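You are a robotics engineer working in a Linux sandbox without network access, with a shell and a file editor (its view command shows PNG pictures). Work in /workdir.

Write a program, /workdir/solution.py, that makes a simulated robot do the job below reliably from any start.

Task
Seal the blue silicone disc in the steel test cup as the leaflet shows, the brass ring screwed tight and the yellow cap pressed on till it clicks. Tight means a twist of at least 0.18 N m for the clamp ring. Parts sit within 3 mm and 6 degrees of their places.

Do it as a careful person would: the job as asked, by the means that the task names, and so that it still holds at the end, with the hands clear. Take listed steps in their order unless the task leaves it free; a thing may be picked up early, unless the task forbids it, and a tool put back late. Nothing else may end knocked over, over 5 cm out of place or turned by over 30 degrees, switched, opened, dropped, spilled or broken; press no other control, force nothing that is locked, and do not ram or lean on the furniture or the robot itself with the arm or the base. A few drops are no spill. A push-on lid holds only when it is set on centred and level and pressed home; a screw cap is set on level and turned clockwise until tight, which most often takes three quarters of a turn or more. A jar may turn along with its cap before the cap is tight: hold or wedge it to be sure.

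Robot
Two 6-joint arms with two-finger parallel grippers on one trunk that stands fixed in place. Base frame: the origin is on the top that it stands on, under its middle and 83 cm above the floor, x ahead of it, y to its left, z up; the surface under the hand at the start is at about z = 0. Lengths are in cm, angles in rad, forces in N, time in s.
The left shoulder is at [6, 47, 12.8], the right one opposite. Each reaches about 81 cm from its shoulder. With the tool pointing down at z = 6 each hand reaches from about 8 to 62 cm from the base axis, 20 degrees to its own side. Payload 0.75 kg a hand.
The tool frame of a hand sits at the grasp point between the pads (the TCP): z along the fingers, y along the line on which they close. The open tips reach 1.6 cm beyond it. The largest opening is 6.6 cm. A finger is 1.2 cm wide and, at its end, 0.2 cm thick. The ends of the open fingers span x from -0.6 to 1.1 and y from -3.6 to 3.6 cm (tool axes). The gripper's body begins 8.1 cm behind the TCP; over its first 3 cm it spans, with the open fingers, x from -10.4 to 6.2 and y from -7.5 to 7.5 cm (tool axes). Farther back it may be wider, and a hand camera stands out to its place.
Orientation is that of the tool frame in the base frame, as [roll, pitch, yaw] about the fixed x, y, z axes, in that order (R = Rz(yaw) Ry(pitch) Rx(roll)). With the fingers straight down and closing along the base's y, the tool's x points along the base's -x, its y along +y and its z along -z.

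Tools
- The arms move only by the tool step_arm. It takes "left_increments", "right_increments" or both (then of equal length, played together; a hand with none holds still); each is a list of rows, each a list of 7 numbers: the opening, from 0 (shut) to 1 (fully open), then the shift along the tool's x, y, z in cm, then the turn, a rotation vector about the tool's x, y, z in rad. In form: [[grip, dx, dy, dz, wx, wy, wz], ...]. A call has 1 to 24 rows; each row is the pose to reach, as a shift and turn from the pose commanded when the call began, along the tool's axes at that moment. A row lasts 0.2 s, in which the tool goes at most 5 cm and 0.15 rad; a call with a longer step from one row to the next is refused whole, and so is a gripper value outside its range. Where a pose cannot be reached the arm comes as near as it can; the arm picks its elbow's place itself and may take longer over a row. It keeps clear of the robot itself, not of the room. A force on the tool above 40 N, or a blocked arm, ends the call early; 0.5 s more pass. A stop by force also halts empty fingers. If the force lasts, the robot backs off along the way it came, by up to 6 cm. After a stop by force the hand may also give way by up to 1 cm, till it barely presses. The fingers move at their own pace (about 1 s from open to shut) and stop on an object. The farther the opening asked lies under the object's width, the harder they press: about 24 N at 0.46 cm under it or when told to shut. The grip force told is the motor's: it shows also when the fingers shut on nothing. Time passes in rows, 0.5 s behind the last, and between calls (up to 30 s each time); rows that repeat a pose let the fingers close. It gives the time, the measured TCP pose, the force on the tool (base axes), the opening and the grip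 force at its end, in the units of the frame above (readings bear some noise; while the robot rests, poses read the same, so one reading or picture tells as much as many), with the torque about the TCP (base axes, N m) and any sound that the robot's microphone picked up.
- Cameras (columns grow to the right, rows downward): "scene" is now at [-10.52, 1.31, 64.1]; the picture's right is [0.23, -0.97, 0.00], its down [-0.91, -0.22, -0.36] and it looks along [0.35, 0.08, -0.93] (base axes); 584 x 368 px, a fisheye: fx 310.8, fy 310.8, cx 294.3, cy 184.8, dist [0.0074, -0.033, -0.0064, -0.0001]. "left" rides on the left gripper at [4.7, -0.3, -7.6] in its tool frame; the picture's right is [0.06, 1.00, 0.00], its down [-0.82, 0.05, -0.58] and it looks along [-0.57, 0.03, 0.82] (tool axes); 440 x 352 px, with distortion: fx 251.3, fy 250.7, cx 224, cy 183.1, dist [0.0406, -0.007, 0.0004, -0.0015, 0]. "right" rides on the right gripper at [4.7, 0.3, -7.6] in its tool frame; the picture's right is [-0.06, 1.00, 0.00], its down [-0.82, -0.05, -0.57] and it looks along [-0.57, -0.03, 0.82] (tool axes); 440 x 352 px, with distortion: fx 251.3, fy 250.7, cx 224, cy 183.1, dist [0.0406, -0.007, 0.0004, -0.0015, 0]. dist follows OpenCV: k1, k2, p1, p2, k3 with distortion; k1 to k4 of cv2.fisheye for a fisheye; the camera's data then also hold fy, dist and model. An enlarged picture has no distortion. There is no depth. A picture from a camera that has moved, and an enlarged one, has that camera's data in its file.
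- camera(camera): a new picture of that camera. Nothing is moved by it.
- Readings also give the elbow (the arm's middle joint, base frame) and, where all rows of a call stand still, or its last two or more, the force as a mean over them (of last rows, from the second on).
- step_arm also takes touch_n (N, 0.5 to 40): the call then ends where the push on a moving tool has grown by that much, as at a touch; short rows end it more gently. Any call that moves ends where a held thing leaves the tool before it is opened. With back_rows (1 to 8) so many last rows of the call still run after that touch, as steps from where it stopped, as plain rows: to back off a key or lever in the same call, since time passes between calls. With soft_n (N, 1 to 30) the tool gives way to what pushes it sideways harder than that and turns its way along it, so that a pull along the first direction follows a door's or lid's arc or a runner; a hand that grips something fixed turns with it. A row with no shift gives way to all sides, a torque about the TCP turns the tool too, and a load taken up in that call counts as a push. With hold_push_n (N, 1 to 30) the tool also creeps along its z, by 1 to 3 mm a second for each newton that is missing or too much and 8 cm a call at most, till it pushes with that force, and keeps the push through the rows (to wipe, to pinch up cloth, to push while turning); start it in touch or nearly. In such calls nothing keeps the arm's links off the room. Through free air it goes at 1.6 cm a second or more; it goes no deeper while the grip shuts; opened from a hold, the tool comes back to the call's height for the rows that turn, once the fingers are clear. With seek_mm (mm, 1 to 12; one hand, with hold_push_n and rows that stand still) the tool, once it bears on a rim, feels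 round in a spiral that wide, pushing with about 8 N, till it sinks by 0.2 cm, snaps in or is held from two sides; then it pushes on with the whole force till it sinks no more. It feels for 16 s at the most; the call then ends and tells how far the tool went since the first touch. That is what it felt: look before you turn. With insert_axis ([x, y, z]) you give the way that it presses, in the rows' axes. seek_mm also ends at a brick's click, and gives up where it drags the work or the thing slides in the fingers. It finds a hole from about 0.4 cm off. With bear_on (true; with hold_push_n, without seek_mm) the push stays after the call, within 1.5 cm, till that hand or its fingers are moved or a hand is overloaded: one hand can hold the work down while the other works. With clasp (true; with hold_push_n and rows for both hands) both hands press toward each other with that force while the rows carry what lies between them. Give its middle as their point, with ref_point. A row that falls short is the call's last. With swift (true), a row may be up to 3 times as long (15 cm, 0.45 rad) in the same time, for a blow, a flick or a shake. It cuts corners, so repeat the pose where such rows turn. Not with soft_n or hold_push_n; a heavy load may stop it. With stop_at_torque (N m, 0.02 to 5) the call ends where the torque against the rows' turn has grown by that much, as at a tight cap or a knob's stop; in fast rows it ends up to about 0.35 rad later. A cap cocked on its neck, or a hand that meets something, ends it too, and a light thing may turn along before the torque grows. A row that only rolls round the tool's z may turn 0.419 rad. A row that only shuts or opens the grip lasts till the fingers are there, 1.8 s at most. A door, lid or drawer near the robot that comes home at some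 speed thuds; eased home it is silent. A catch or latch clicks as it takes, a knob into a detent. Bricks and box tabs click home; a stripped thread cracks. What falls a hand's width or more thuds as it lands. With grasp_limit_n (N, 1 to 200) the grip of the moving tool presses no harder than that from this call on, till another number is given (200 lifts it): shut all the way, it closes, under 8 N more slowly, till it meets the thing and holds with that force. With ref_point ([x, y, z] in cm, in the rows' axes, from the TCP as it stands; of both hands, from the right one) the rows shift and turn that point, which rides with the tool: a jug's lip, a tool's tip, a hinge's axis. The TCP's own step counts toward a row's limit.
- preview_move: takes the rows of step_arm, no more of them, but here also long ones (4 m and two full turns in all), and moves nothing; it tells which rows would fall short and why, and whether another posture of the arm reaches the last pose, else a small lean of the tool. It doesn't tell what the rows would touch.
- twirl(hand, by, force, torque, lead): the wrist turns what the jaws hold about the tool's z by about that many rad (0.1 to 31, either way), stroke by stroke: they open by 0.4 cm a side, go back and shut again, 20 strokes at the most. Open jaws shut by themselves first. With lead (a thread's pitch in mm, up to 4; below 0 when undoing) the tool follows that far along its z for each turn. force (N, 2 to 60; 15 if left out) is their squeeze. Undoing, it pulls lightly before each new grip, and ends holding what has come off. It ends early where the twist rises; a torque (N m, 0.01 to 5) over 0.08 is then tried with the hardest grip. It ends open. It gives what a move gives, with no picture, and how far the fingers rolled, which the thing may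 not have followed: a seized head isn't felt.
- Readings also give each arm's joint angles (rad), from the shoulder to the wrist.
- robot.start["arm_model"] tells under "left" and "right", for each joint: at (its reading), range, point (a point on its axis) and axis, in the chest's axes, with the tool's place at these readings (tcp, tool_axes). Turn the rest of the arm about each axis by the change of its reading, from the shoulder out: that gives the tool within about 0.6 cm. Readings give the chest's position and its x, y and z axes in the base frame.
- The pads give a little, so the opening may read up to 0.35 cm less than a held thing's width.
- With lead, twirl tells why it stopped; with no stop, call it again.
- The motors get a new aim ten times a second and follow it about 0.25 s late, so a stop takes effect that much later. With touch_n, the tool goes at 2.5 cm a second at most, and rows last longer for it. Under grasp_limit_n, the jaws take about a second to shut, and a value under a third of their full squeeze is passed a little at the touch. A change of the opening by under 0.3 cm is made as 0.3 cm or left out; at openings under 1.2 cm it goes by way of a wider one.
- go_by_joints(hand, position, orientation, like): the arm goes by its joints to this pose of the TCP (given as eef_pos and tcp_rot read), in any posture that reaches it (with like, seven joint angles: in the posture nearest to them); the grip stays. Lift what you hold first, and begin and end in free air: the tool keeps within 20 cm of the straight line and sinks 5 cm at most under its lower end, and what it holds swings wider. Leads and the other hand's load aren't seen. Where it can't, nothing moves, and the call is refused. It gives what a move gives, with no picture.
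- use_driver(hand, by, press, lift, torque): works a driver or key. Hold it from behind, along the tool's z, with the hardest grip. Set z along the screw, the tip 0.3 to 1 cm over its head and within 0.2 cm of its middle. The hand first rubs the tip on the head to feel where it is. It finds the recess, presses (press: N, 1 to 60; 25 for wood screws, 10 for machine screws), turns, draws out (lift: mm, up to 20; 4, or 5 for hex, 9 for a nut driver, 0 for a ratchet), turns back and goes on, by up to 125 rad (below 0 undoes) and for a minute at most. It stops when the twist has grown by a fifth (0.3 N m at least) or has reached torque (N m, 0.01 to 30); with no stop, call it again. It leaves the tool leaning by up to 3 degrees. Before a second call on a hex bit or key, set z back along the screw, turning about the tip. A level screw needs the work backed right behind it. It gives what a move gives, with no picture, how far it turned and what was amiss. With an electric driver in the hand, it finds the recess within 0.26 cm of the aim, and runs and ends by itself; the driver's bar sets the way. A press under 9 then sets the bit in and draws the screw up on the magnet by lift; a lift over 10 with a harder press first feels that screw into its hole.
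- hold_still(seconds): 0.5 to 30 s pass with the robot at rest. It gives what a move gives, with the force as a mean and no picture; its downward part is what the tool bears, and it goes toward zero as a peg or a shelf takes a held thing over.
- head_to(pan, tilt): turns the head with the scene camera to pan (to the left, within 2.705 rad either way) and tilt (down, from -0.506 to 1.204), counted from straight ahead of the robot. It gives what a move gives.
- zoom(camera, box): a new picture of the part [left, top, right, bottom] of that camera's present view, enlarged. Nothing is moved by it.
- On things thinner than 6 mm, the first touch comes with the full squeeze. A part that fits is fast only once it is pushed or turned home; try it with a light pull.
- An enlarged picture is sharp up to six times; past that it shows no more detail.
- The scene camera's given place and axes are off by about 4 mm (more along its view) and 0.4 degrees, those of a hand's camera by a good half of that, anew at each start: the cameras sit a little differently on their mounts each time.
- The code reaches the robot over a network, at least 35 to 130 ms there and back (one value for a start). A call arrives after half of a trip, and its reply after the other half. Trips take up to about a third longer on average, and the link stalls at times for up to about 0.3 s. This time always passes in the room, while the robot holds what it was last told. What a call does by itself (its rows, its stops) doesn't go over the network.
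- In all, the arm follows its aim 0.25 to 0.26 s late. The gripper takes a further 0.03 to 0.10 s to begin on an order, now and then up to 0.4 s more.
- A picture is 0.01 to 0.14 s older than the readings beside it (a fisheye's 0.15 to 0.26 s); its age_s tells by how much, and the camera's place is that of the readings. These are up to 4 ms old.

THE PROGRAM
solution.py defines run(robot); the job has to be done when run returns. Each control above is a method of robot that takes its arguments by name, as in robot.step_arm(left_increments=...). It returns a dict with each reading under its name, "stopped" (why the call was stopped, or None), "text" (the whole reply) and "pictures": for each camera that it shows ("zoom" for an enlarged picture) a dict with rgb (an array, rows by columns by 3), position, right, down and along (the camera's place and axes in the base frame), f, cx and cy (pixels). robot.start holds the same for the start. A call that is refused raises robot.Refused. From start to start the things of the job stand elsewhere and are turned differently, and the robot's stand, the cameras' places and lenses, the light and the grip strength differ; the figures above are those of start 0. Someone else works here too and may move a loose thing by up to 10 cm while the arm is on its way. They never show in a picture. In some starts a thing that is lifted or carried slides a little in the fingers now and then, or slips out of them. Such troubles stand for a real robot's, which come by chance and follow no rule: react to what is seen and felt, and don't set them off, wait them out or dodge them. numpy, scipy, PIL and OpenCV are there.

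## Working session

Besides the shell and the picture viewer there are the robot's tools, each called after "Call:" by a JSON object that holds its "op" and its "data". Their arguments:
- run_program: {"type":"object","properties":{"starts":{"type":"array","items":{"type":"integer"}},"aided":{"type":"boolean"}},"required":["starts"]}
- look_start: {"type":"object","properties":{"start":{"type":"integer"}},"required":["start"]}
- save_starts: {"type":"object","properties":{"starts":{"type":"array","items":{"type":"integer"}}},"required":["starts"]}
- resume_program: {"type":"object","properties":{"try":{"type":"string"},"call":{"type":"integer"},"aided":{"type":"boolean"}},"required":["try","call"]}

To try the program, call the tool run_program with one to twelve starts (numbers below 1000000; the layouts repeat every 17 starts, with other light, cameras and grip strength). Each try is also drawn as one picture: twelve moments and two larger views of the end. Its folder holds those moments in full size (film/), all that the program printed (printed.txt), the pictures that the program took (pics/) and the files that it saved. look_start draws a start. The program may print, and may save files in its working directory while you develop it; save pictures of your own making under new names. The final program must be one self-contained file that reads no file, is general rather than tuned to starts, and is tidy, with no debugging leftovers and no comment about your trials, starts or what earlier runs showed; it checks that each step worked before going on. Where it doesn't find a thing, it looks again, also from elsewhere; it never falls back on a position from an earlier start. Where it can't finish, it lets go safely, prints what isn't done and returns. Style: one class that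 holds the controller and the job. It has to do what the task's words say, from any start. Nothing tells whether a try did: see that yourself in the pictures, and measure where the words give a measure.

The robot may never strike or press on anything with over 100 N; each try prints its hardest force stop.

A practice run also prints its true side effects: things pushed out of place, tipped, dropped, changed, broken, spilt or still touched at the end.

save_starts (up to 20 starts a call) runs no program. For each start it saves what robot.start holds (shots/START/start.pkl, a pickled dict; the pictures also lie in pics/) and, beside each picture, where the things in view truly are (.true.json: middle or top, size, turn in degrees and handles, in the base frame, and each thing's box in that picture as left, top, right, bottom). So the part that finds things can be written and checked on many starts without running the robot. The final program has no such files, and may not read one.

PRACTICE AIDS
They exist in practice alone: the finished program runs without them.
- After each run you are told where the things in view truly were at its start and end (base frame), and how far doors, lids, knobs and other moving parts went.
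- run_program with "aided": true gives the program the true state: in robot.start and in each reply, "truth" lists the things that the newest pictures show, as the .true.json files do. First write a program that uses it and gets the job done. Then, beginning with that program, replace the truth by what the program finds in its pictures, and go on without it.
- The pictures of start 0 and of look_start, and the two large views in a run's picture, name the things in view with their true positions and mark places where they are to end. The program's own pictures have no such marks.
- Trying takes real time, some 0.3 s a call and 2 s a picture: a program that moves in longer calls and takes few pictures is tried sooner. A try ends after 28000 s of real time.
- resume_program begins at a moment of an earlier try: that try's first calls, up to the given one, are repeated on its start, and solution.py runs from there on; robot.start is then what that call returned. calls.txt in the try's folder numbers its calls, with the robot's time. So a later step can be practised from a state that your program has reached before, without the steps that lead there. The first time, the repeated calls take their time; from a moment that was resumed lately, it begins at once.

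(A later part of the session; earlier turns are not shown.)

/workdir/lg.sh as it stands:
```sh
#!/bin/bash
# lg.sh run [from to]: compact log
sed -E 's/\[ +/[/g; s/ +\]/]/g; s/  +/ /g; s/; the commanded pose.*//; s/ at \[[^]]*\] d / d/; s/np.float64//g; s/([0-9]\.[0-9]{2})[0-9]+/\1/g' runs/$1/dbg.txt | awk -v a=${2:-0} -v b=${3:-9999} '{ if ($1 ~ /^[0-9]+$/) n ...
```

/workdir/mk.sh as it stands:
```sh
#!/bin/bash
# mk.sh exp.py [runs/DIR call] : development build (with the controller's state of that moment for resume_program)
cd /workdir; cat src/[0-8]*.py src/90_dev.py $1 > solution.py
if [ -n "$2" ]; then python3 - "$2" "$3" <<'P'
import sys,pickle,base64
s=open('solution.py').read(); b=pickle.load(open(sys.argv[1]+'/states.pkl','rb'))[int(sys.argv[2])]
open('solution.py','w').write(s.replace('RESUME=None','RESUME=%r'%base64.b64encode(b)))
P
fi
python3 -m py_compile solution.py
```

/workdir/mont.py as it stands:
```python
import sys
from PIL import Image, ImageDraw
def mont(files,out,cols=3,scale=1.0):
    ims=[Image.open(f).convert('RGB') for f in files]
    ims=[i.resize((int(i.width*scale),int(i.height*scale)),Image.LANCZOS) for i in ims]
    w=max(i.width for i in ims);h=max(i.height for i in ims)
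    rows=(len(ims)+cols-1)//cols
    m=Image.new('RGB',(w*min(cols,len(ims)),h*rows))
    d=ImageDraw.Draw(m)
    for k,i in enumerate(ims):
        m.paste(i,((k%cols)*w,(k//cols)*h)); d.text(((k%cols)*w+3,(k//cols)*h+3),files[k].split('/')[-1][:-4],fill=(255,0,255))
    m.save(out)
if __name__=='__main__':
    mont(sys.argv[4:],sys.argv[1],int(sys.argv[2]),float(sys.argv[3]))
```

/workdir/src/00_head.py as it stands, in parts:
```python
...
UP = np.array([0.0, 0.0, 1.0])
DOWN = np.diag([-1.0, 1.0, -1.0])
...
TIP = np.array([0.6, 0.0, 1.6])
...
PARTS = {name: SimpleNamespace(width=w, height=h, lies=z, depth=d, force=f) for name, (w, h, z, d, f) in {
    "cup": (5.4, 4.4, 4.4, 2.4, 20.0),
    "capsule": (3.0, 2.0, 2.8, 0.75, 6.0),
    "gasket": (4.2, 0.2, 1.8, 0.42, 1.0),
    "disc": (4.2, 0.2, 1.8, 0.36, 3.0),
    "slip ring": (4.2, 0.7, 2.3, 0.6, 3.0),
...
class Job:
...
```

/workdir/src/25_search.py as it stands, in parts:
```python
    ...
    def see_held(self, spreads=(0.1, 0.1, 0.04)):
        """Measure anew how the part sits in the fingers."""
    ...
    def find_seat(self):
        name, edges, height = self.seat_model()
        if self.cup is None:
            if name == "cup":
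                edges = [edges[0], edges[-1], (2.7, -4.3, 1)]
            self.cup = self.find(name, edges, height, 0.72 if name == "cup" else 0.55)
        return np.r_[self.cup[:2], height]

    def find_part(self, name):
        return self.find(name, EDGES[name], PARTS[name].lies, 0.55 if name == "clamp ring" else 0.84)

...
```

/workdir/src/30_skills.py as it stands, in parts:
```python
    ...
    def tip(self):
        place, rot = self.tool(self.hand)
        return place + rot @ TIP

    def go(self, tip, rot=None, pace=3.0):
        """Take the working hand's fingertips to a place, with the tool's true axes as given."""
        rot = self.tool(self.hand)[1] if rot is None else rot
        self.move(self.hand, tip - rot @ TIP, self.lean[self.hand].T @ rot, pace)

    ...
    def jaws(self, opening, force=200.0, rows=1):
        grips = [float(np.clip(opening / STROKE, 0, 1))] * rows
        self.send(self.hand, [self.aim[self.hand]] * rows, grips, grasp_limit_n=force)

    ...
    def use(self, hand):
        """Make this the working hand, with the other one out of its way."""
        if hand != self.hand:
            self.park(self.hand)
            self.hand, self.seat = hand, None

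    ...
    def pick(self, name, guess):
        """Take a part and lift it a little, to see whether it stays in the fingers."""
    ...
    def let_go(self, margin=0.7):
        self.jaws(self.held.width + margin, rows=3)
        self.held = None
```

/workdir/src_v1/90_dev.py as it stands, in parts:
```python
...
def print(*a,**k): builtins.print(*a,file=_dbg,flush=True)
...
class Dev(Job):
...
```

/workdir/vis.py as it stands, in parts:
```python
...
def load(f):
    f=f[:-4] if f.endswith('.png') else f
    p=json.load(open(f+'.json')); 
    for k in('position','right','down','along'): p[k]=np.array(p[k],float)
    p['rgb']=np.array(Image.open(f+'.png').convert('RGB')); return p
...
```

View /workdir/pics/a.png

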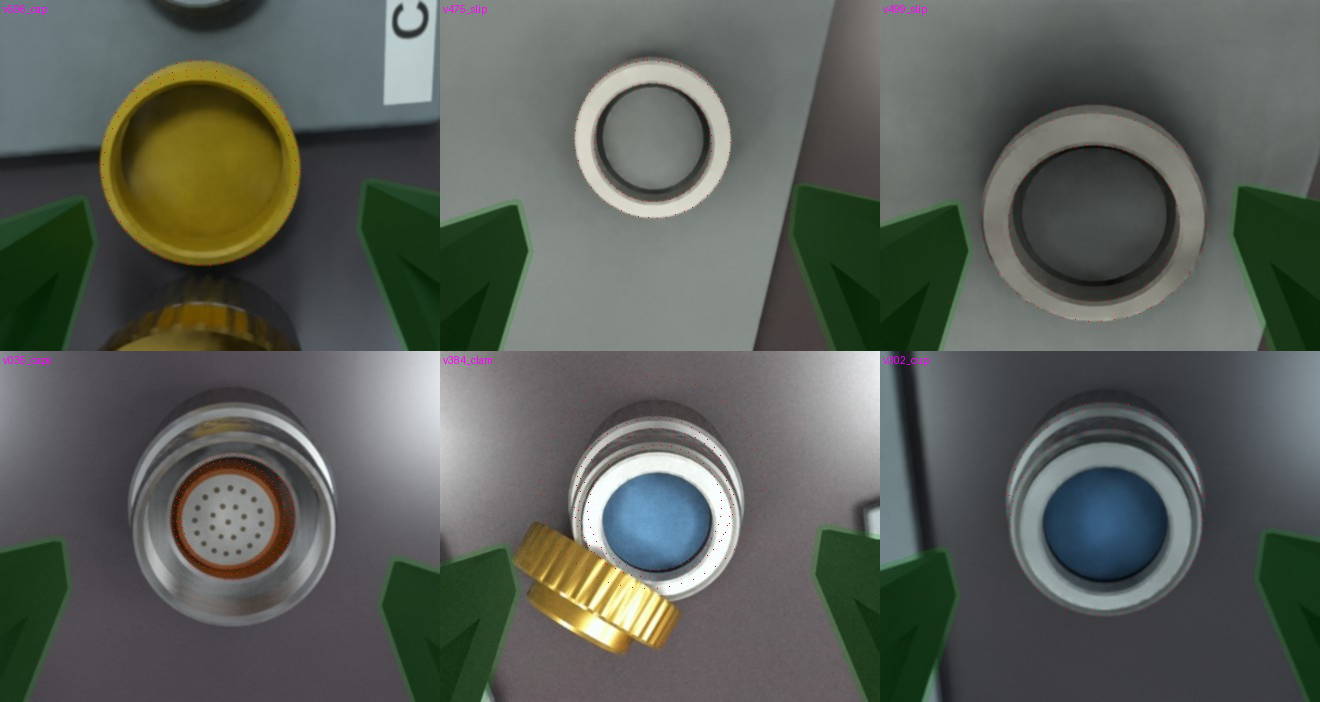

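```bash
cd /workdir; cat > sl2.py <<'E'
import pickle,sys,glob,re,numpy as np
for d in sorted(sum([glob.glob('runs/%s_start*'%r) for r in sys.argv[1:]],[])):
    try: S=pickle.load(open(d+'/states.pkl','rb'))
    except: continue
    out=[];cur=None
    for n in sorted(S):
        s=pickle.loads(S[n]); h=s['held']
        if h is None:
            if cur: out.append(cur); cur=None
            continue
        v=np.round([h.centre[0],h.centre[2]-1.6,np.degrees(h.normal[0])/20],2)
        if cur is None: cur=[h.name[:5],n,[v]]
        elif np.abs(v-cur[2][-1]).max()>.09: cur[2].append(v)
    print(d[5:],' | '.join('%s@%d %s'%(a,n,' '.join('(%.1f,%.2f,%.0f)'%(x,z,t*20) for x,z,t in V)) for a,n,V in out if a!='gaske'))
E
python3 sl2.py 040 045 046
```

```text
040_start22 capsu@30 (0.7,-0.73,0)
040_start28 cup@27 (0.6,-2.35,0) | capsu@52 (0.6,-0.77,-0) | disc@117 (0.6,-0.32,1) | slip @180 (0.6,-0.61,1) | clamp@208 (0.2,-0.69,0)
045_start17 cup@17 (0.7,-2.39,-0) | capsu@45 (0.5,-0.85,0) (0.7,-0.86,-0) | disc@275 (0.7,-0.36,0) | slip @354 (0.6,-0.58,0) | clamp@381 (0.3,-0.74,0) | cap@604 (0.6,-0.66,-0)
045_start19 capsu@17 (0.6,-0.81,0) | disc@209 (0.7,-0.31,0) | slip @314 (0.7,-0.58,-0) | clamp@343 (0.1,-0.67,0) | cap@452 (0.6,-0.68,0)
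045_start22 capsu@17 (0.6,-0.84,0) | disc@88 (0.6,-0.37,0) | slip @241 (0.5,-0.57,-1) | slip @279 (0.7,-0.60,-2) | clamp@306 (0.2,-0.72,-1) (0.2,-0.36,-2)
045_start28 cup@19 (0.6,-2.31,0) | capsu@47 (0.7,-0.66,-0) | disc@104 (0.6,-0.31,0) | slip @168 (0.6,-0.58,1) | clamp@202 (0.3,-0.65,2) | clamp@229 (0.3,-0.70,0) (0.3,-0.58,1)
046_start18 capsu@21 (0.5,-0.78,1) | disc@170 (0.7,-0.39,0) | slip @273 (0.5,-0.58,0) | slip @289 (0.7,-0.60,-0) | clamp@317 (0.2,-0.67,-1) | clamp@379 (0.2,-0.67,-0) | cap@505 (0.7,-0.66,-0) (0.6,-0.68,-0)
046_start20 cup@17 (0.7,-2.42,-0) | capsu@45 (0.6,-0.66,0) (0.7,-0.69,-0) | disc@142 (0.7,-0.29,0) | slip @515 (0.7,-0.61,-0)
046_start21 capsu@17 (0.6,-0.84,0)
046_start23 cup@25 (0.7,-2.32,-0) | capsu@59 (0.7,-0.73,-1) | disc@203 (0.5,-0.30,0) (0.6,-0.38,0) | slip @289 (0.7,-0.56,0) | clamp@329 (0.3,-0.60,-0)
046_start24 capsu@28 (0.5,-0.81,1) | disc@89 (0.6,-0.37,0) (0.7,-0.34,2) | slip @240 (0.7,-0.57,-2) | slip @257 (0.6,-0.60,-0) | clamp@284 (0.1,-0.64,-2) | clamp@327 (0.2,-0.63,1)
```

```bash
cd /workdir; ./lg.sh 046_start18 262 360 | grep -v "^TRUTH" | cut -c1-120; echo; ./lg.sh 046_start24 238 246;  python3 - <<'P'
import pickle
L=pickle.load(open('/workdir/runs/046_start23/log.pkl','rb'))
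e=L[336]; print(e['r']['text'][:900]); print(len(e['kw']['right_increments']))
P
```

```text
262 330s slip ring OK q0.89 s1.00 tool [-0.01 -0.36 3.73] tilt [0.1 0.1] d[0.04 -0.06 0.01]
264 332s slip ring OK q0.94 s1.00 tool [-0.09 -0.04 0.98] tilt [0. 0.1] d[0.01 -0.01 -0.01]
272 342s slip ring OK q0.88 s1.00 tool [-0.08 0.01 -0.59] tilt [-0. -0.] d[0.01 0.02 0.]
273 jaws 0.0 3.0 -> 4.14 2.3
275 347s slip ring NO q0.89 s0.90 tool [-0.08 -0.01 -0.6] tilt [0.2 0.2] d[-0. -0.01 0.02]
275 347s slip ring NO q0.89 s0.90 tool [-0.08 -0.01 -0.6] tilt [0.2 0.2] d[-0. -0.01 0.02]
279 353s slip ring NO q0.35 s1.00 tool [0.92 -1.37 3.6] tilt [-0.3 0.] d[-0.92 -1.27 -1.15]
279 353s slip ring OK q0.95 s1.00 tool [1.06 -1.35 2.68] tilt [-11.6 -13.5] d[-1.07 -1.25 -0.23]
281 368s slip ring OK q0.94 s1.00 tool [-0.02 -0.1 1.83] tilt [-11.4 -13.6] d[0.25 -0.27 -0.13]
283 370s slip ring OK q0.95 s1.00 tool [0.18 -0. 0.73] tilt [-11.4 -13.6] d[-0.06 0. -0.01]
288 376s slip ring OK q0.87 s1.00 tool [0.05 0.01 -0.61] tilt [-11.4 -13.5] d[0. 0.01 0.]
289 jaws 0.0 3.0 -> 4.18 2.4
291 380s slip ring OK q0.93 s0.90 tool [0.04 -0. -0.62] tilt [-11.7 -13.8] d[0.01 0. 0.02]
294 feel 2.97
297 389s slip ring NO q0.90 s0.90 tool [0.05 -0.01 -0.61] tilt [-0.7 0.] d[-0.01 -0. -0.]
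297 389s slip ring NO q0.90 s0.90 tool [0.05 -0.01 -0.61] tilt [-0.7 0.1] d[-0.01 -0. -0.]
SETBACK the slip ring is not in the fingers
300 393s cup OK q0.92 s1.00 tool [-0.05 0.13 1.94] tilt [-0.1 -0.] d[-0.02 0. 0.01]
300 393s slip ring OK q0.86 s1.00 tool [-0.05 0.12 1.78] tilt [-0.4 0.] d[0. -0.01 0.01]
INSPECT True 1.55
302 394s cup OK q0.94 s1.00 tool [-0.13 0.05 2.27] tilt [-0.1 -0.] d[0.03 0.01 0.03]
302 394s slip ring OK q0.86 s1.00 tool [-0.13 0.04 2.11] tilt [-0.5 0.2] d[0. -0.01 0.01]
INSPECT True 1.50
302 ===== clamp ring
307 FIND clamp ring [27.6 -18. 2.7]
309 404s clamp ring OK q0.82 s1.00 tool [-0.3 0.19 3.52] tilt [-0.4 -0.1] d[-0.13 0.12 0.45]
311 407s clamp ring OK q0.84 s0.99 tool [-0.14 -0.35 1.67] tilt [0. -0.1] d[-0.03 0.02 -0.04]
313 409s clamp ring OK q0.86 s0.98 tool [-0.27 -0.16 0.67] tilt [0.1 -0.1] d[-0.01 -0.02 0.01]
316 412s clamp ring OK q0.84 s0.95 tool [-0.4 0.02 -0.69] tilt [0.2 -0.1] d[0.03 0.01 -0.01]
317 jaws 0.0 200.0 -> 3.78 21.8
319 416s clamp ring OK q0.88 s0.81 tool [-0.36 -0.01 -0.68] tilt [0.3 -0.3] d[-0. -0.01 0.02]
322 feel 21.83
325 424s clamp ring OK q0.69 s0.81 tool [-0.36 -0.01 -0.69] tilt [0.7 0.2] d[-0. 0. 0.01]
325 424s cup OK q0.50 s0.51 tool [1.28 0.26 4.02] tilt [-0.1 -0.] d[0.02 0.03 -0.23]
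SETBACK the cup is not where it was seen
326 424s clamp ring OK q0.70 s0.80 tool [-0.36 -0. -0.69] tilt [0.7 0.2] d[0. 0. -0.]
331 FIND cup [22.74 -5.92 4.4]
333 433s clamp ring OK q0.74 s0.81 tool [-0.36 -0.01 -0.69] tilt [0.8 0.3] d[0. -0. 0.]
333 433s cup OK q0.51 s0.45 tool [1.5 0.26 5.43] tilt [-0. 0.1] d[0.46 0.18 -0.48]
SETBACK the cup is not where it was seen
334 433s clamp ring OK q0.75 s0.81 tool [-0.36 -0. -0.69] tilt [0.8 0.3] d[-0. 0. 0.]
339 FIND cup [22.74 -5.92 4.4]
341 442s clamp ring OK q0.71 s0.80 tool [-0.36 -0. -0.69] tilt [0.8 0.1] d[0. -0. -0.]
341 442s cup OK q0.51 s0.42 tool [1.6 0.34 5.39] tilt [-0. -0.1] d[0.47 0.18 -0.48]
SETBACK the cup is not where it was seen
342 442s clamp ring OK q0.74 s0.80 tool [-0.36 -0.01 -0.69] tilt [0.8 0.1] d[-0. -0. 0.]
347 FIND cup [22.74 -5.92 4.4]
349 451s clamp ring OK q0.72 s0.80 tool [-0.36 -0.01 -0.69] tilt [0.7 -0.1] d[0. -0. -0.]
349 451s cup OK q0.51 s0.43 tool [1.53 0.57 5.61] tilt [0. -0.1] d[0.48 0.23 -0.52]
SETBACK the cup is not where it was seen
350 451s clamp ring OK q0.74 s0.80 tool [-0.36 -0.01 -0.69] tilt [0.7 -0.2] d[-0. -0. 0.]
355 FIND cup [22.74 -5.92 4.4]
356 STOPPED stopped in row 4 (right hand): the held thing left the tool
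SETBACK stopped in row 4 (right hand): the held thing left the tool
357 458s clamp ring NO q0.09 s0.48 tool [-0.62 0.16 -0.75] tilt [0.4 -0.5] d[0.26 0.17 0.06]
357 458s clamp ring NO q0.19 s0.25 tool [-1.08 -0.44 -0.79] tilt [-7.4 -10.1] d[0.73 -0.43 0.1]
SETBACK the clamp ring is not in the fingers
360 464s cup OK q0.90 s1.00 tool [-0.09 0.26 4.1] tilt [-0.3 -0.1] d[0.09 0.12 0.03]

239 311s slip ring OK q0.85 s1.00 tool [0.06 0.01 -0.57] tilt [2.1 -0.5] d[-0.02 -0. 0.02]
240 jaws 0.0 3.0 -> 4.16 2.6
242 316s slip ring NO q0.87 s0.90 tool [0.06 -0.02 -0.6] tilt [2.7 -0.3] d[-0.01 -0.02 0.03]
242 316s slip ring NO q0.87 s0.90 tool [0.06 -0.02 -0.6] tilt [2.7 -0.4] d[-0.01 -0.02 0.03]
246 322s slip ring NO q0.25 s0.98 tool [0.8 -1.71 1.95] tilt [0.2 0.2] d[-0.9 -1.7 0.51]
246 322s slip ring OK q0.97 s1.00 tool [0.69 -1.79 2.68] tilt [-2.6 -17.] d[-0.79 -1.78 -0.21]
time: 451.5
left_eef_pos: [21.69, 35.01, 25.24]
left_tcp_rot: [-3.119, 0.014, 3.136]
left_force: [-0.7, -1.1, 0.8]
left_wrist_torque: [-0.02, -0.01, 0.01]
left_opening: 6.59
left_finger_force: 0.0
left_joint angles: [0.642, -0.546, 0.0, 1.993, 0.01, 1.67, 0.637]
left_elbow: [-2.41, 53.31, 41.49]
right_eef_pos: [21.0, -2.77, 10.16]
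right_tcp_rot: [-3.127, -0.005, 3.14]
right_force: [-0.1, 0.7, -0.5]
right_wrist_torque: [0.02, 0.03, 0.02]
right_opening: 0.0
right_finger_force: 23.0
right_joint angles: [1.244, 0.431, 0.0, 1.391, 0.0, 1.335, 1.244]
right_elbow: [11.79, -29.98, 37.6]
right joints allow a turn about the tool's z of: [1.745, -4.189]
chest position: [-0.0, 0.0, 12.8]
chest axes: [[1.0, 0.0, 0.0], [0.0, 1.0, 0.0], [0.0, 0.0, 1.0]]
head pan, tilt: [0.0, 1.201]
stopped in row 17 (right hand): the held thing left the tool; the commanded pose is now the measured one
22
```

```bash
cd /workdir
cat > h2.py <<'E'
def main(j):
    j.find_seat(); j.use('right'); P=PARTS['clamp ring']; st=j.straddle
    for mode in ('skirt','collar','skirt','collar'):
        P.depth,P.width=(2.0,5.6) if mode=='skirt' else (.68,3.9)
        j.straddle=lambda n,f,r,b=0: st(n,f,r,0 if mode=='skirt' else b)
        try:
            j.tiles=[]; p=j.find_part('clamp ring'); j.pick('clamp ring',p+j.offset['right'])
            j.go(j.tip()+1.5*UP); z=3.8-P.depth
            for leg in range(8):
                j.go(np.array([39,(-10,-30)[leg%2],z]),DOWN,2.2); j.see_held()
                print('LEG',mode,leg,j.state['time'],j.held.centre-TIP,np.degrees(j.held.normal[:2]).round(1))
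            j.go(np.array([39,-28,2.2-P.depth]),DOWN,1); j.let_go(1.)
        except RuntimeError as e:
            print('LEG',mode,'lost',e); j.held=None; j.jaws(6.6)
Dev.call=(lambda c: lambda s,name,**kw: (s.__dict__.pop('_',0),c(s,name,**kw))[1])(Job.call)
E
./mk.sh h2.py
```

```text
(no output)
```

Call:
{"op": "run_program", "data": {"starts": [23,22,18,19], "aided": true}}

```text
start 23: the program ran to its end; ended at 233 s after 145 calls; force stops 0; side effects: none; picture: runs/047_start23/film.png
truly, at the start (base frame, cm): test cup middle [21.6, -0.3, 2.2], turned 150.0 degrees; desiccant capsule middle [30.0, 21.3, 1.8], turned -77.0 degrees; flat gasket middle [22.7, 19.6, 1.7], turned -77.0 degrees; silicone disc middle [24.5, 11.9, 1.7], turned -77.0 degrees; flat gasket middle [31.8, 13.6, 1.7], turned -77.0 degrees; slip ring middle [16.7, -14.3, 2.0], turned -90.0 degrees; clamp ring middle [33.3, -25.2, 1.2], turned -86.0 degrees; dust cap middle [13.5, -26.2, 1.4], turned -4.0 degrees; parts board middle [19.7, -18.3, 0.9], turned -90.0 degrees; parts board middle [26.5, 16.4, 0.9], turned -77.0 degrees; table sign middle [54.0, 28.0, 5.5], turned -174.0 degrees; sealed pad case middle [32.2, -42.5, 1.6], turned -86.0 degrees; parts board middle [27.0, -42.5, 0.4], turned -90.0 degrees; sealed button tin middle [23.5, -42.5, 1.7], turned -97.0 degrees; leaflet middle [73.7, -2.9, 13.3], turned -97.0 degrees
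truly, at the end (base frame, cm): test cup middle [21.6, -0.3, 2.2], turned 150.0 degrees; desiccant capsule middle [30.0, 21.3, 1.8], turned -77.0 degrees; flat gasket middle [22.7, 19.6, 1.7], turned -77.0 degrees; silicone disc middle [24.5, 11.9, 1.7], turned -77.0 degrees; flat gasket middle [31.8, 13.6, 1.7], turned -77.0 degrees; slip ring middle [16.7, -14.3, 2.0], turned -90.0 degrees; clamp ring middle [39.8, -28.2, 1.2], turned -59.0 degrees; dust cap middle [13.5, -26.2, 1.4], turned -4.0 degrees; sealed pad case middle [32.2, -42.5, 1.6], turned -86.0 degrees; parts board middle [27.0, -42.5, 0.4], turned -90.0 degrees; sealed button tin middle [23.5, -42.5, 1.7], turned -97.0 degrees; parts board middle [19.7, -18.3, 0.9], turned -90.0 degrees; parts board middle [26.5, 16.4, 0.9], turned -77.0 degrees; rubber strip middle [35.0, 60.0, 1.9], turned 180.0 degrees; parts board middle [35.0, 60.5, 0.8], turned 180.0 degrees; sixth island drawer middle [8.2, -16.0, -17.1], slid to 0.0 (shut 0.0, open 36.0)
truly, parts that move: sixth island drawer slides from 0 (shut) to 360 (open) mm: 0 at the start, 0 to 0 on the way, 0 at the end

start 22: the program ran to its end; ended at 272 s after 163 calls; force stops 0; side effects: none; picture: runs/047_start22/film.png
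truly, at the start (base frame, cm): test cup middle [17.4, 2.8, 2.2], turned -23.0 degrees; desiccant capsule middle [28.4, 25.8, 1.8], turned -78.0 degrees; flat gasket middle [21.1, 24.3, 1.7], turned -78.0 degrees; silicone disc middle [22.8, 16.4, 1.7], turned -78.0 degrees; flat gasket middle [30.1, 18.0, 1.7], turned -78.0 degrees; slip ring middle [22.8, -13.9, 2.0], turned -123.0 degrees; clamp ring middle [29.5, -29.3, 1.6], turned 22.0 degrees; dust cap middle [13.7, -24.9, 1.1], turned 28.0 degrees; parts board middle [24.9, 21.0, 0.9], turned -78.0 degrees; parts board middle [23.1, -18.9, 0.9], turned -123.0 degrees; table sign middle [54.0, 28.0, 5.5], turned -174.0 degrees; wiring chart middle [65.0, 42.7, 17.6], turned 180.0 degrees; sealed pad case middle [32.2, -42.5, 1.6], turned -86.0 degrees; parts board middle [27.0, -42.5, 0.4], turned -90.0 degrees; sealed button tin middle [23.5, -42.5, 1.7], turned -97.0 degrees; rubber strip middle [35.0, 60.0, 1.9], turned 180.0 degrees
truly, at the end (base frame, cm): test cup middle [17.4, 2.8, 2.2], turned -23.0 degrees; desiccant capsule middle [28.4, 25.8, 1.8], turned -78.0 degrees; flat gasket middle [21.1, 24.3, 1.7], turned -78.0 degrees; silicone disc middle [22.8, 16.4, 1.7], turned -78.0 degrees; flat gasket middle [30.1, 18.0, 1.7], turned -78.0 degrees; slip ring middle [22.8, -13.9, 2.0], turned -123.0 degrees; clamp ring middle [39.7, -19.6, 1.2], turned -126.0 degrees; dust cap middle [13.7, -24.9, 1.1], turned 28.0 degrees; parts board middle [23.1, -18.9, 0.9], turned -123.0 degrees; sealed pad case middle [32.2, -42.5, 1.6], turned -86.0 degrees; parts board middle [27.0, -42.5, 0.4], turned -90.0 degrees; sealed button tin middle [23.5, -42.5, 1.7], turned -97.0 degrees; parts board middle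 [24.9, 21.0, 0.9], turned -78.0 degrees; rubber strip middle [35.0, 60.0, 1.9], turned 180.0 degrees; parts board middle [35.0, 60.5, 0.8], turned 180.0 degrees; table sign middle [54.0, 28.0, 5.5], turned -174.0 degrees
truly, parts that move: sixth island drawer slides from 0 (shut) to 360 (open) mm: 0 at the start, 0 to 0 on the way, 0 at the end

start 18: the program ran to its end; ended at 251 s after 157 calls; force stops 0; side effects: none; picture: runs/047_start18/film.png
truly, at the start (base frame, cm): test cup middle [22.9, -5.2, 2.2], turned -177.0 degrees; desiccant capsule middle [30.1, 24.3, 1.8], turned -97.0 degrees; flat gasket middle [22.6, 25.2, 1.7], turned -97.0 degrees; silicone disc middle [21.6, 17.3, 1.7], turned -97.0 degrees; flat gasket middle [29.1, 16.4, 1.7], turned -97.0 degrees; slip ring middle [21.5, -15.6, 2.0], turned -97.0 degrees; clamp ring middle [27.8, -20.3, 2.0], turned -98.0 degrees; dust cap middle [14.8, -29.0, 1.0], turned -149.0 degrees; parts board middle [24.0, -19.9, 0.9], turned -97.0 degrees; parts board middle [25.1, 20.9, 0.9], turned -97.0 degrees; table sign middle [54.0, 28.0, 5.5], turned -174.0 degrees; sealed button tin middle [23.5, -42.5, 1.7], turned -97.0 degrees; sealed pad case middle [32.2, -42.5, 1.6], turned -86.0 degrees; parts board middle [27.0, -42.5, 0.4], turned -90.0 degrees; leaflet middle [67.3, -6.1, 13.3], turned -102.0 degrees
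truly, at the end (base frame, cm): test cup middle [22.9, -5.2, 2.2], turned -177.0 degrees; desiccant capsule middle [30.1, 24.3, 1.8], turned -97.0 degrees; flat gasket middle [22.6, 25.2, 1.7], turned -97.0 degrees; silicone disc middle [21.6, 17.3, 1.7], turned -97.0 degrees; flat gasket middle [29.1, 16.4, 1.7], turned -97.0 degrees; slip ring middle [21.5, -15.6, 2.0], turned -97.0 degrees; clamp ring middle [40.2, -12.0, 1.2], turned -98.0 degrees; dust cap middle [14.8, -29.0, 1.0], turned -149.0 degrees; parts board middle [24.0, -20.0, 0.9], turned -97.0 degrees; leaflet middle [67.3, -6.1, 13.3], turned -102.0 degrees; sealed pad case middle [32.2, -42.5, 1.6], turned -86.0 degrees; parts board middle [25.1, 20.9, 0.9], turned -97.0 degrees; parts board middle [27.0, -42.5, 0.4], turned -90.0 degrees; sealed button tin middle [23.5, -42.5, 1.7], turned -97.0 degrees; rubber strip middle [35.0, 60.0, 1.9], turned 180.0 degrees; parts board middle [35.0, 60.5, 0.8], turned 180.0 degrees
truly, parts that move: sixth island drawer slides from 0 (shut) to 360 (open) mm: 0 at the start, 0 to 0 on the way, 0 at the end

start 19: the program ran to its end; ended at 273 s after 167 calls; force stops 0; side effects: none; picture: runs/047_start19/film.png
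truly, at the start (base frame, cm): test cup middle [22.3, -0.8, 2.2], turned -104.0 degrees; desiccant capsule middle [31.2, 24.9, 1.8], turned -103.0 degrees; flat gasket middle [23.9, 26.6, 1.7], turned -103.0 degrees; silicone disc middle [22.1, 18.8, 1.7], turned -103.0 degrees; flat gasket middle [29.4, 17.1, 1.7], turned -103.0 degrees; slip ring middle [20.5, -16.6, 2.0], turned -98.0 degrees; clamp ring middle [27.7, -30.7, 1.8], turned 91.0 degrees; dust cap middle [8.0, -9.7, 0.6], turned -115.0 degrees; parts board middle [25.9, 22.0, 0.9], turned -103.0 degrees; table sign middle [54.0, 28.0, 5.5], turned -174.0 degrees; parts board middle [22.9, -21.0, 0.9], turned -98.0 degrees; wiring chart middle [65.0, 42.8, 17.6], turned -180.0 degrees; sealed pad case middle [32.2, -42.5, 1.6], turned -86.0 degrees; sealed button tin middle [23.5, -42.5, 1.7], turned -97.0 degrees; parts board middle [27.0, -42.5, 0.4], turned -90.0 degrees
truly, at the end (base frame, cm): test cup middle [22.3, -0.8, 2.2], turned -104.0 degrees; desiccant capsule middle [31.2, 24.9, 1.8], turned -103.0 degrees; flat gasket middle [23.9, 26.6, 1.7], turned -103.0 degrees; silicone disc middle [22.1, 18.8, 1.7], turned -103.0 degrees; flat gasket middle [29.4, 17.1, 1.7], turned -103.0 degrees; slip ring middle [20.5, -16.6, 2.0], turned -98.0 degrees; clamp ring middle [39.5, -27.8, 1.2], turned -176.0 degrees; dust cap middle [8.0, -9.7, 0.6], turned -115.0 degrees; sealed pad case middle [32.2, -42.5, 1.6], turned -86.0 degrees; parts board middle [22.9, -21.0, 0.9], turned -98.0 degrees; parts board middle [27.0, -42.5, 0.4], turned -90.0 degrees; sealed button tin middle [23.5, -42.5, 1.7], turned -97.0 degrees; parts board middle [25.9, 22.0, 0.9], turned -103.0 degrees; rubber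 strip middle [35.0, 60.0, 1.9], turned -180.0 degrees; parts board middle [35.0, 60.5, 0.8], turned -180.0 degrees; table sign middle [54.0, 28.0, 5.5], turned -174.0 degrees
truly, parts that move: sixth island drawer slides from 0 (shut) to 360 (open) mm: 0 at the start, 0 to 0 on the way, 0 at the end
```

```bash
cd /workdir; for d in runs/047_*; do echo "## $d"; ./lg.sh ${d#runs/} | grep LEG | sed 's/LEG //; s/stopped in //; s/(right hand): the held thing//' | tr '\n' ';'; echo; done; R=runs/046_start18;  python3 mont.py pics/a.png 3 1 $R/v325_cup.jpg $R/v333_cup.jpg $R/v360_cup.jpg
```

```text
## runs/047_start18
skirt 0 35.4 [-0.06 -0.01 -2.04] [-0.8 0.1];skirt 1 39.7 [-0.06 -0. -2.05] [-0.8 0.2];skirt 2 44.2 [-0.06 -0.01 -2.05] [-0.8 0.1];skirt 3 48.6 [-0.06 -0.01 -2.05] [-0.9 0.1];skirt 4 52.9 [-0.06 -0.01 -2.05] [-0.8 0.1];skirt 5 57.3 [-0.06 -0. -2.05] [-0.8 0.1];skirt 6 61.6 [-0.06 -0.01 -2.05] [-0.8 0.1];skirt 7 65.9 [-0.08 -0.01 -1.56] [-1.7 0.];collar 0 101.8 [-0.39 -0.01 -0.69] [-1.3 -0.];collar 1 106.1 [-0.39 -0.01 -0.69] [-1.4 -0.];collar 2 110.5 [-0.39 -0.01 -0.69] [-1.3 -0.];collar 3 114.8 [-0.39 -0.01 -0.69] [-1.3 -0.1];collar 4 119.1 [-0.39 -0.01 -0.69] [-1.3 -0.1];collar 5 123.4 [-0.39 -0.01 -0.69] [-1.4 -0.];collar 6 127.7 [-0.39 -0.01 -0.68] [-1.3 0.];collar 7 132.0 [-0.39 -0.01 -0.69] [-1.4 -0.];skirt 0 171.2 [-0.05 0. -1.98] [-0.6 0.4];skirt 1 175.6 [-0.05 0. -1.98] [-0.6 0.4];skirt 2 180.0 [-0.06 0. -1.98] [-0.5 0.5];skirt 3 184.5 [-0.06 0. -1.98] [-0.6 0.4];skirt 4 188.8 [-0.06 0. -1.98] [-0.6 0.5];skirt 5 193.2 [-0.06 -0. -1.73] [-0.5 0.2];skirt 6 197.6 [-0.06 -0. -1.72] [-0.5 0.2];skirt 7 202.0 [-0.06 -0. -1.72] [-0.5 0.3];collar 0 238.6 [-0.45 -0.01 -0.74] [-0.5 0.2];collar 1 242.9 [-0.45 -0. -0.74] [-0.5 0.3];collar 2 247.4 [-0.45 -0. -0.74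] [-0.5 0.3];collar lost row 5  left the tool;
## runs/047_start19
skirt 0 37.5 [0.01 -0.01 -1.94] [-0.5 0.];skirt 1 41.8 [0.01 -0.01 -1.94] [-0.5 0.];skirt 2 46.1 [0.01 -0.01 -1.94] [-0.4 -0.1];skirt 3 50.3 [0.01 -0.01 -1.94] [-0.5 -0.];skirt 4 54.6 [0.01 -0.01 -1.94] [-0.4 0.];skirt 5 58.9 [0.01 -0.01 -1.94] [-0.5 0.];skirt 6 63.2 [0.01 -0.01 -1.94] [-0.4 -0.1];skirt 7 67.5 [0.01 -0.01 -1.94] [-0.5 -0.];collar 0 107.8 [-0.5 -0.01 -0.66] [-0.8 1.5];collar 1 112.3 [-0.5 -0. -0.66] [-0.8 1.7];collar 2 116.7 [-0.5 -0.01 -0.66] [-0.8 1.6];collar 3 120.9 [-0.5 -0. -0.66] [-0.8 1.5];collar 4 125.2 [-0.5 -0.01 -0.66] [-0.8 1.6];collar 5 129.5 [-0.5 -0. -0.66] [-0.7 1.6];collar 6 133.8 [-0.5 -0.01 -0.66] [-0.7 1.5];collar 7 138.1 [-0.5 -0.01 -0.66] [-0.7 1.6];skirt 0 172.4 [-0.08 0.02 -1.97] [-0.9 1.];skirt 1 176.8 [-0.08 0.02 -1.97] [-1. 1.];skirt 2 181.2 [-0.08 0.02 -1.97] [-0.9 1.];skirt 3 185.5 [-0.08 0.02 -1.97] [-1. 1.];skirt 4 189.9 [-0.08 0.02 -1.97] [-1. 1.];skirt 5 194.3 [-0.08 0.02 -1.97] [-0.9 1.];skirt 6 198.6 [-0.08 0.02 -1.97] [-0.9 1.];skirt 7 203.0 [-0.08 0.02 -1.97] [-0.9 1.];collar 0 239.3 [-0.4 0. -0.68] [-1.3 1.8];collar 1 243.6 [-0.4 0.01 -0.68] [-1.2 1.7];collar 2 247.9 [-0.41 -0. -0.68] [-1.3 1.5];collar 3 252.2 [-0.42 0. -0.67] [-1.2 1.6];collar 4 256.5 [-0.41 -0. -0.67] [-1.2 1.5];collar 5 261.0 [-0.42 0. -0.67] [-1.2 1.6];collar 6 265.3 [-0.42 0. -0.67] [-1.1 1.6];collar 7 269.6 [-0.42 0. -0.67] [-1.1 1.5];
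## runs/047_start22
skirt 0 38.6 [0.01 -0. -1.97] [0.2 0.3];skirt 1 43.0 [0.01 -0. -1.96] [0.2 0.2];skirt 2 47.3 [0.01 -0. -1.96] [0.2 0.3];skirt 3 51.6 [0.01 -0. -1.97] [0.2 0.3];skirt 4 56.0 [0.02 -0. -1.97] [0.2 0.2];skirt 5 60.3 [0.01 -0. -1.97] [0.2 0.2];skirt 6 64.6 [0.01 -0. -1.96] [0.3 0.2];skirt 7 69.0 [0.01 -0. -1.96] [0.2 0.3];collar 0 108.1 [-0.32 -0.01 -0.75] [-0.5 0.];collar 1 112.4 [-0.32 -0.01 -0.75] [-0.5 0.1];collar 2 116.7 [-0.32 -0.01 -0.75] [-0.5 0.];collar 3 121.0 [-0.32 -0.01 -0.75] [-0.4 0.1];collar 4 125.3 [-0.32 -0.01 -0.75] [-0.5 0.];collar 5 129.6 [-0.32 -0.01 -0.74] [-0.5 0.1];collar 6 134.0 [-0.32 -0.01 -0.74] [-0.5 0.1];collar 7 138.3 [-0.32 -0.01 -0.74] [-0.5 0.1];skirt 0 179.3 [0.1 -0.01 -1.28] [2.5 -0.];skirt 1 183.7 [0.1 -0.01 -1.26] [2.8 -0.1];skirt 2 188.1 [0.1 -0.01 -1.26] [2.8 -0.1];skirt 3 192.5 [0.1 -0.01 -1.26] [2.8 -0.1];skirt 4 196.8 [0.1 -0.01 -1.26] [2.8 -0.1];skirt 5 201.2 [0.1 -0.01 -1.26] [2.8 -0.];skirt 6 205.6 [0.1 -0.01 -1.26] [2.8 -0.];skirt 7 210.0 [0.1 -0.01 -1.26] [2.8 0.];collar 0 249.5 [-0.21 -0.01 -0.74] [-0.8 0.2];collar 1 253.9 [-0.21 -0.01 -0.74] [-0.8 0.2];collar 2 258.2 [-0.22 -0.01 -0.74] [-0.8 0.2];collar 3 262.6 [-0.22 -0.01 -0.74] [-0.8 0.2];collar 4 266.9 [-0.24 -0.01 -0.23] [-1.2 0.3];collar lost row 10  left the tool;
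## runs/047_start23
skirt lost row 7  left the tool;collar 0 64.9 [-0.33 -0. -0.69] [-0.6 0.5];collar 1 69.3 [-0.33 -0. -0.69] [-0.7 0.5];collar 2 73.6 [-0.33 -0. -0.69] [-0.7 0.5];collar 3 78.0 [-0.33 -0. -0.69] [-0.7 0.5];collar 4 82.3 [-0.33 -0. -0.68] [-0.6 0.5];collar 5 86.8 [-0.33 -0. -0.69] [-0.7 0.5];collar 6 91.1 [-0.33 -0. -0.68] [-0.7 0.4];collar 7 95.5 [-0.33 -0. -0.69] [-0.7 0.5];skirt 0 130.6 [-0.09 -0. -2.] [-0.6 0.1];skirt 1 135.1 [-0.09 -0. -2.] [-0.7 0.1];skirt 2 139.5 [-0.09 -0. -2.] [-0.6 0.1];skirt 3 144.0 [-0.09 -0. -2.] [-0.6 0.1];skirt 4 148.4 [-0.09 -0. -2.] [-0.6 0.1];skirt 5 153.0 [-0.1 -0. -1.99] [-0.7 0.1];skirt 6 157.4 [-0.1 -0. -1.99] [-0.7 0.1];skirt 7 161.9 [-0.1 -0. -1.99] [-0.7 0.1];collar 0 198.8 [-0.41 -0. -0.67] [-1.1 -0.1];collar 1 203.2 [-0.41 -0. -0.67] [-1.1 -0.];collar 2 207.6 [-0.42 -0.01 -0.35] [-3.1 -0.];collar 3 212.0 [-0.42 -0.01 -0.34] [-3.1 0.1];collar 4 216.4 [-0.42 -0.01 -0.34] [-3.1 0.];collar 5 220.8 [-0.42 -0.01 -0.34] [-3.1 0.];collar 6 225.2 [-0.42 -0.01 -0.34] [-3.1 0.];collar 7 229.6 [-0.42 -0.01 -0.34] [-3.1 0.];
```

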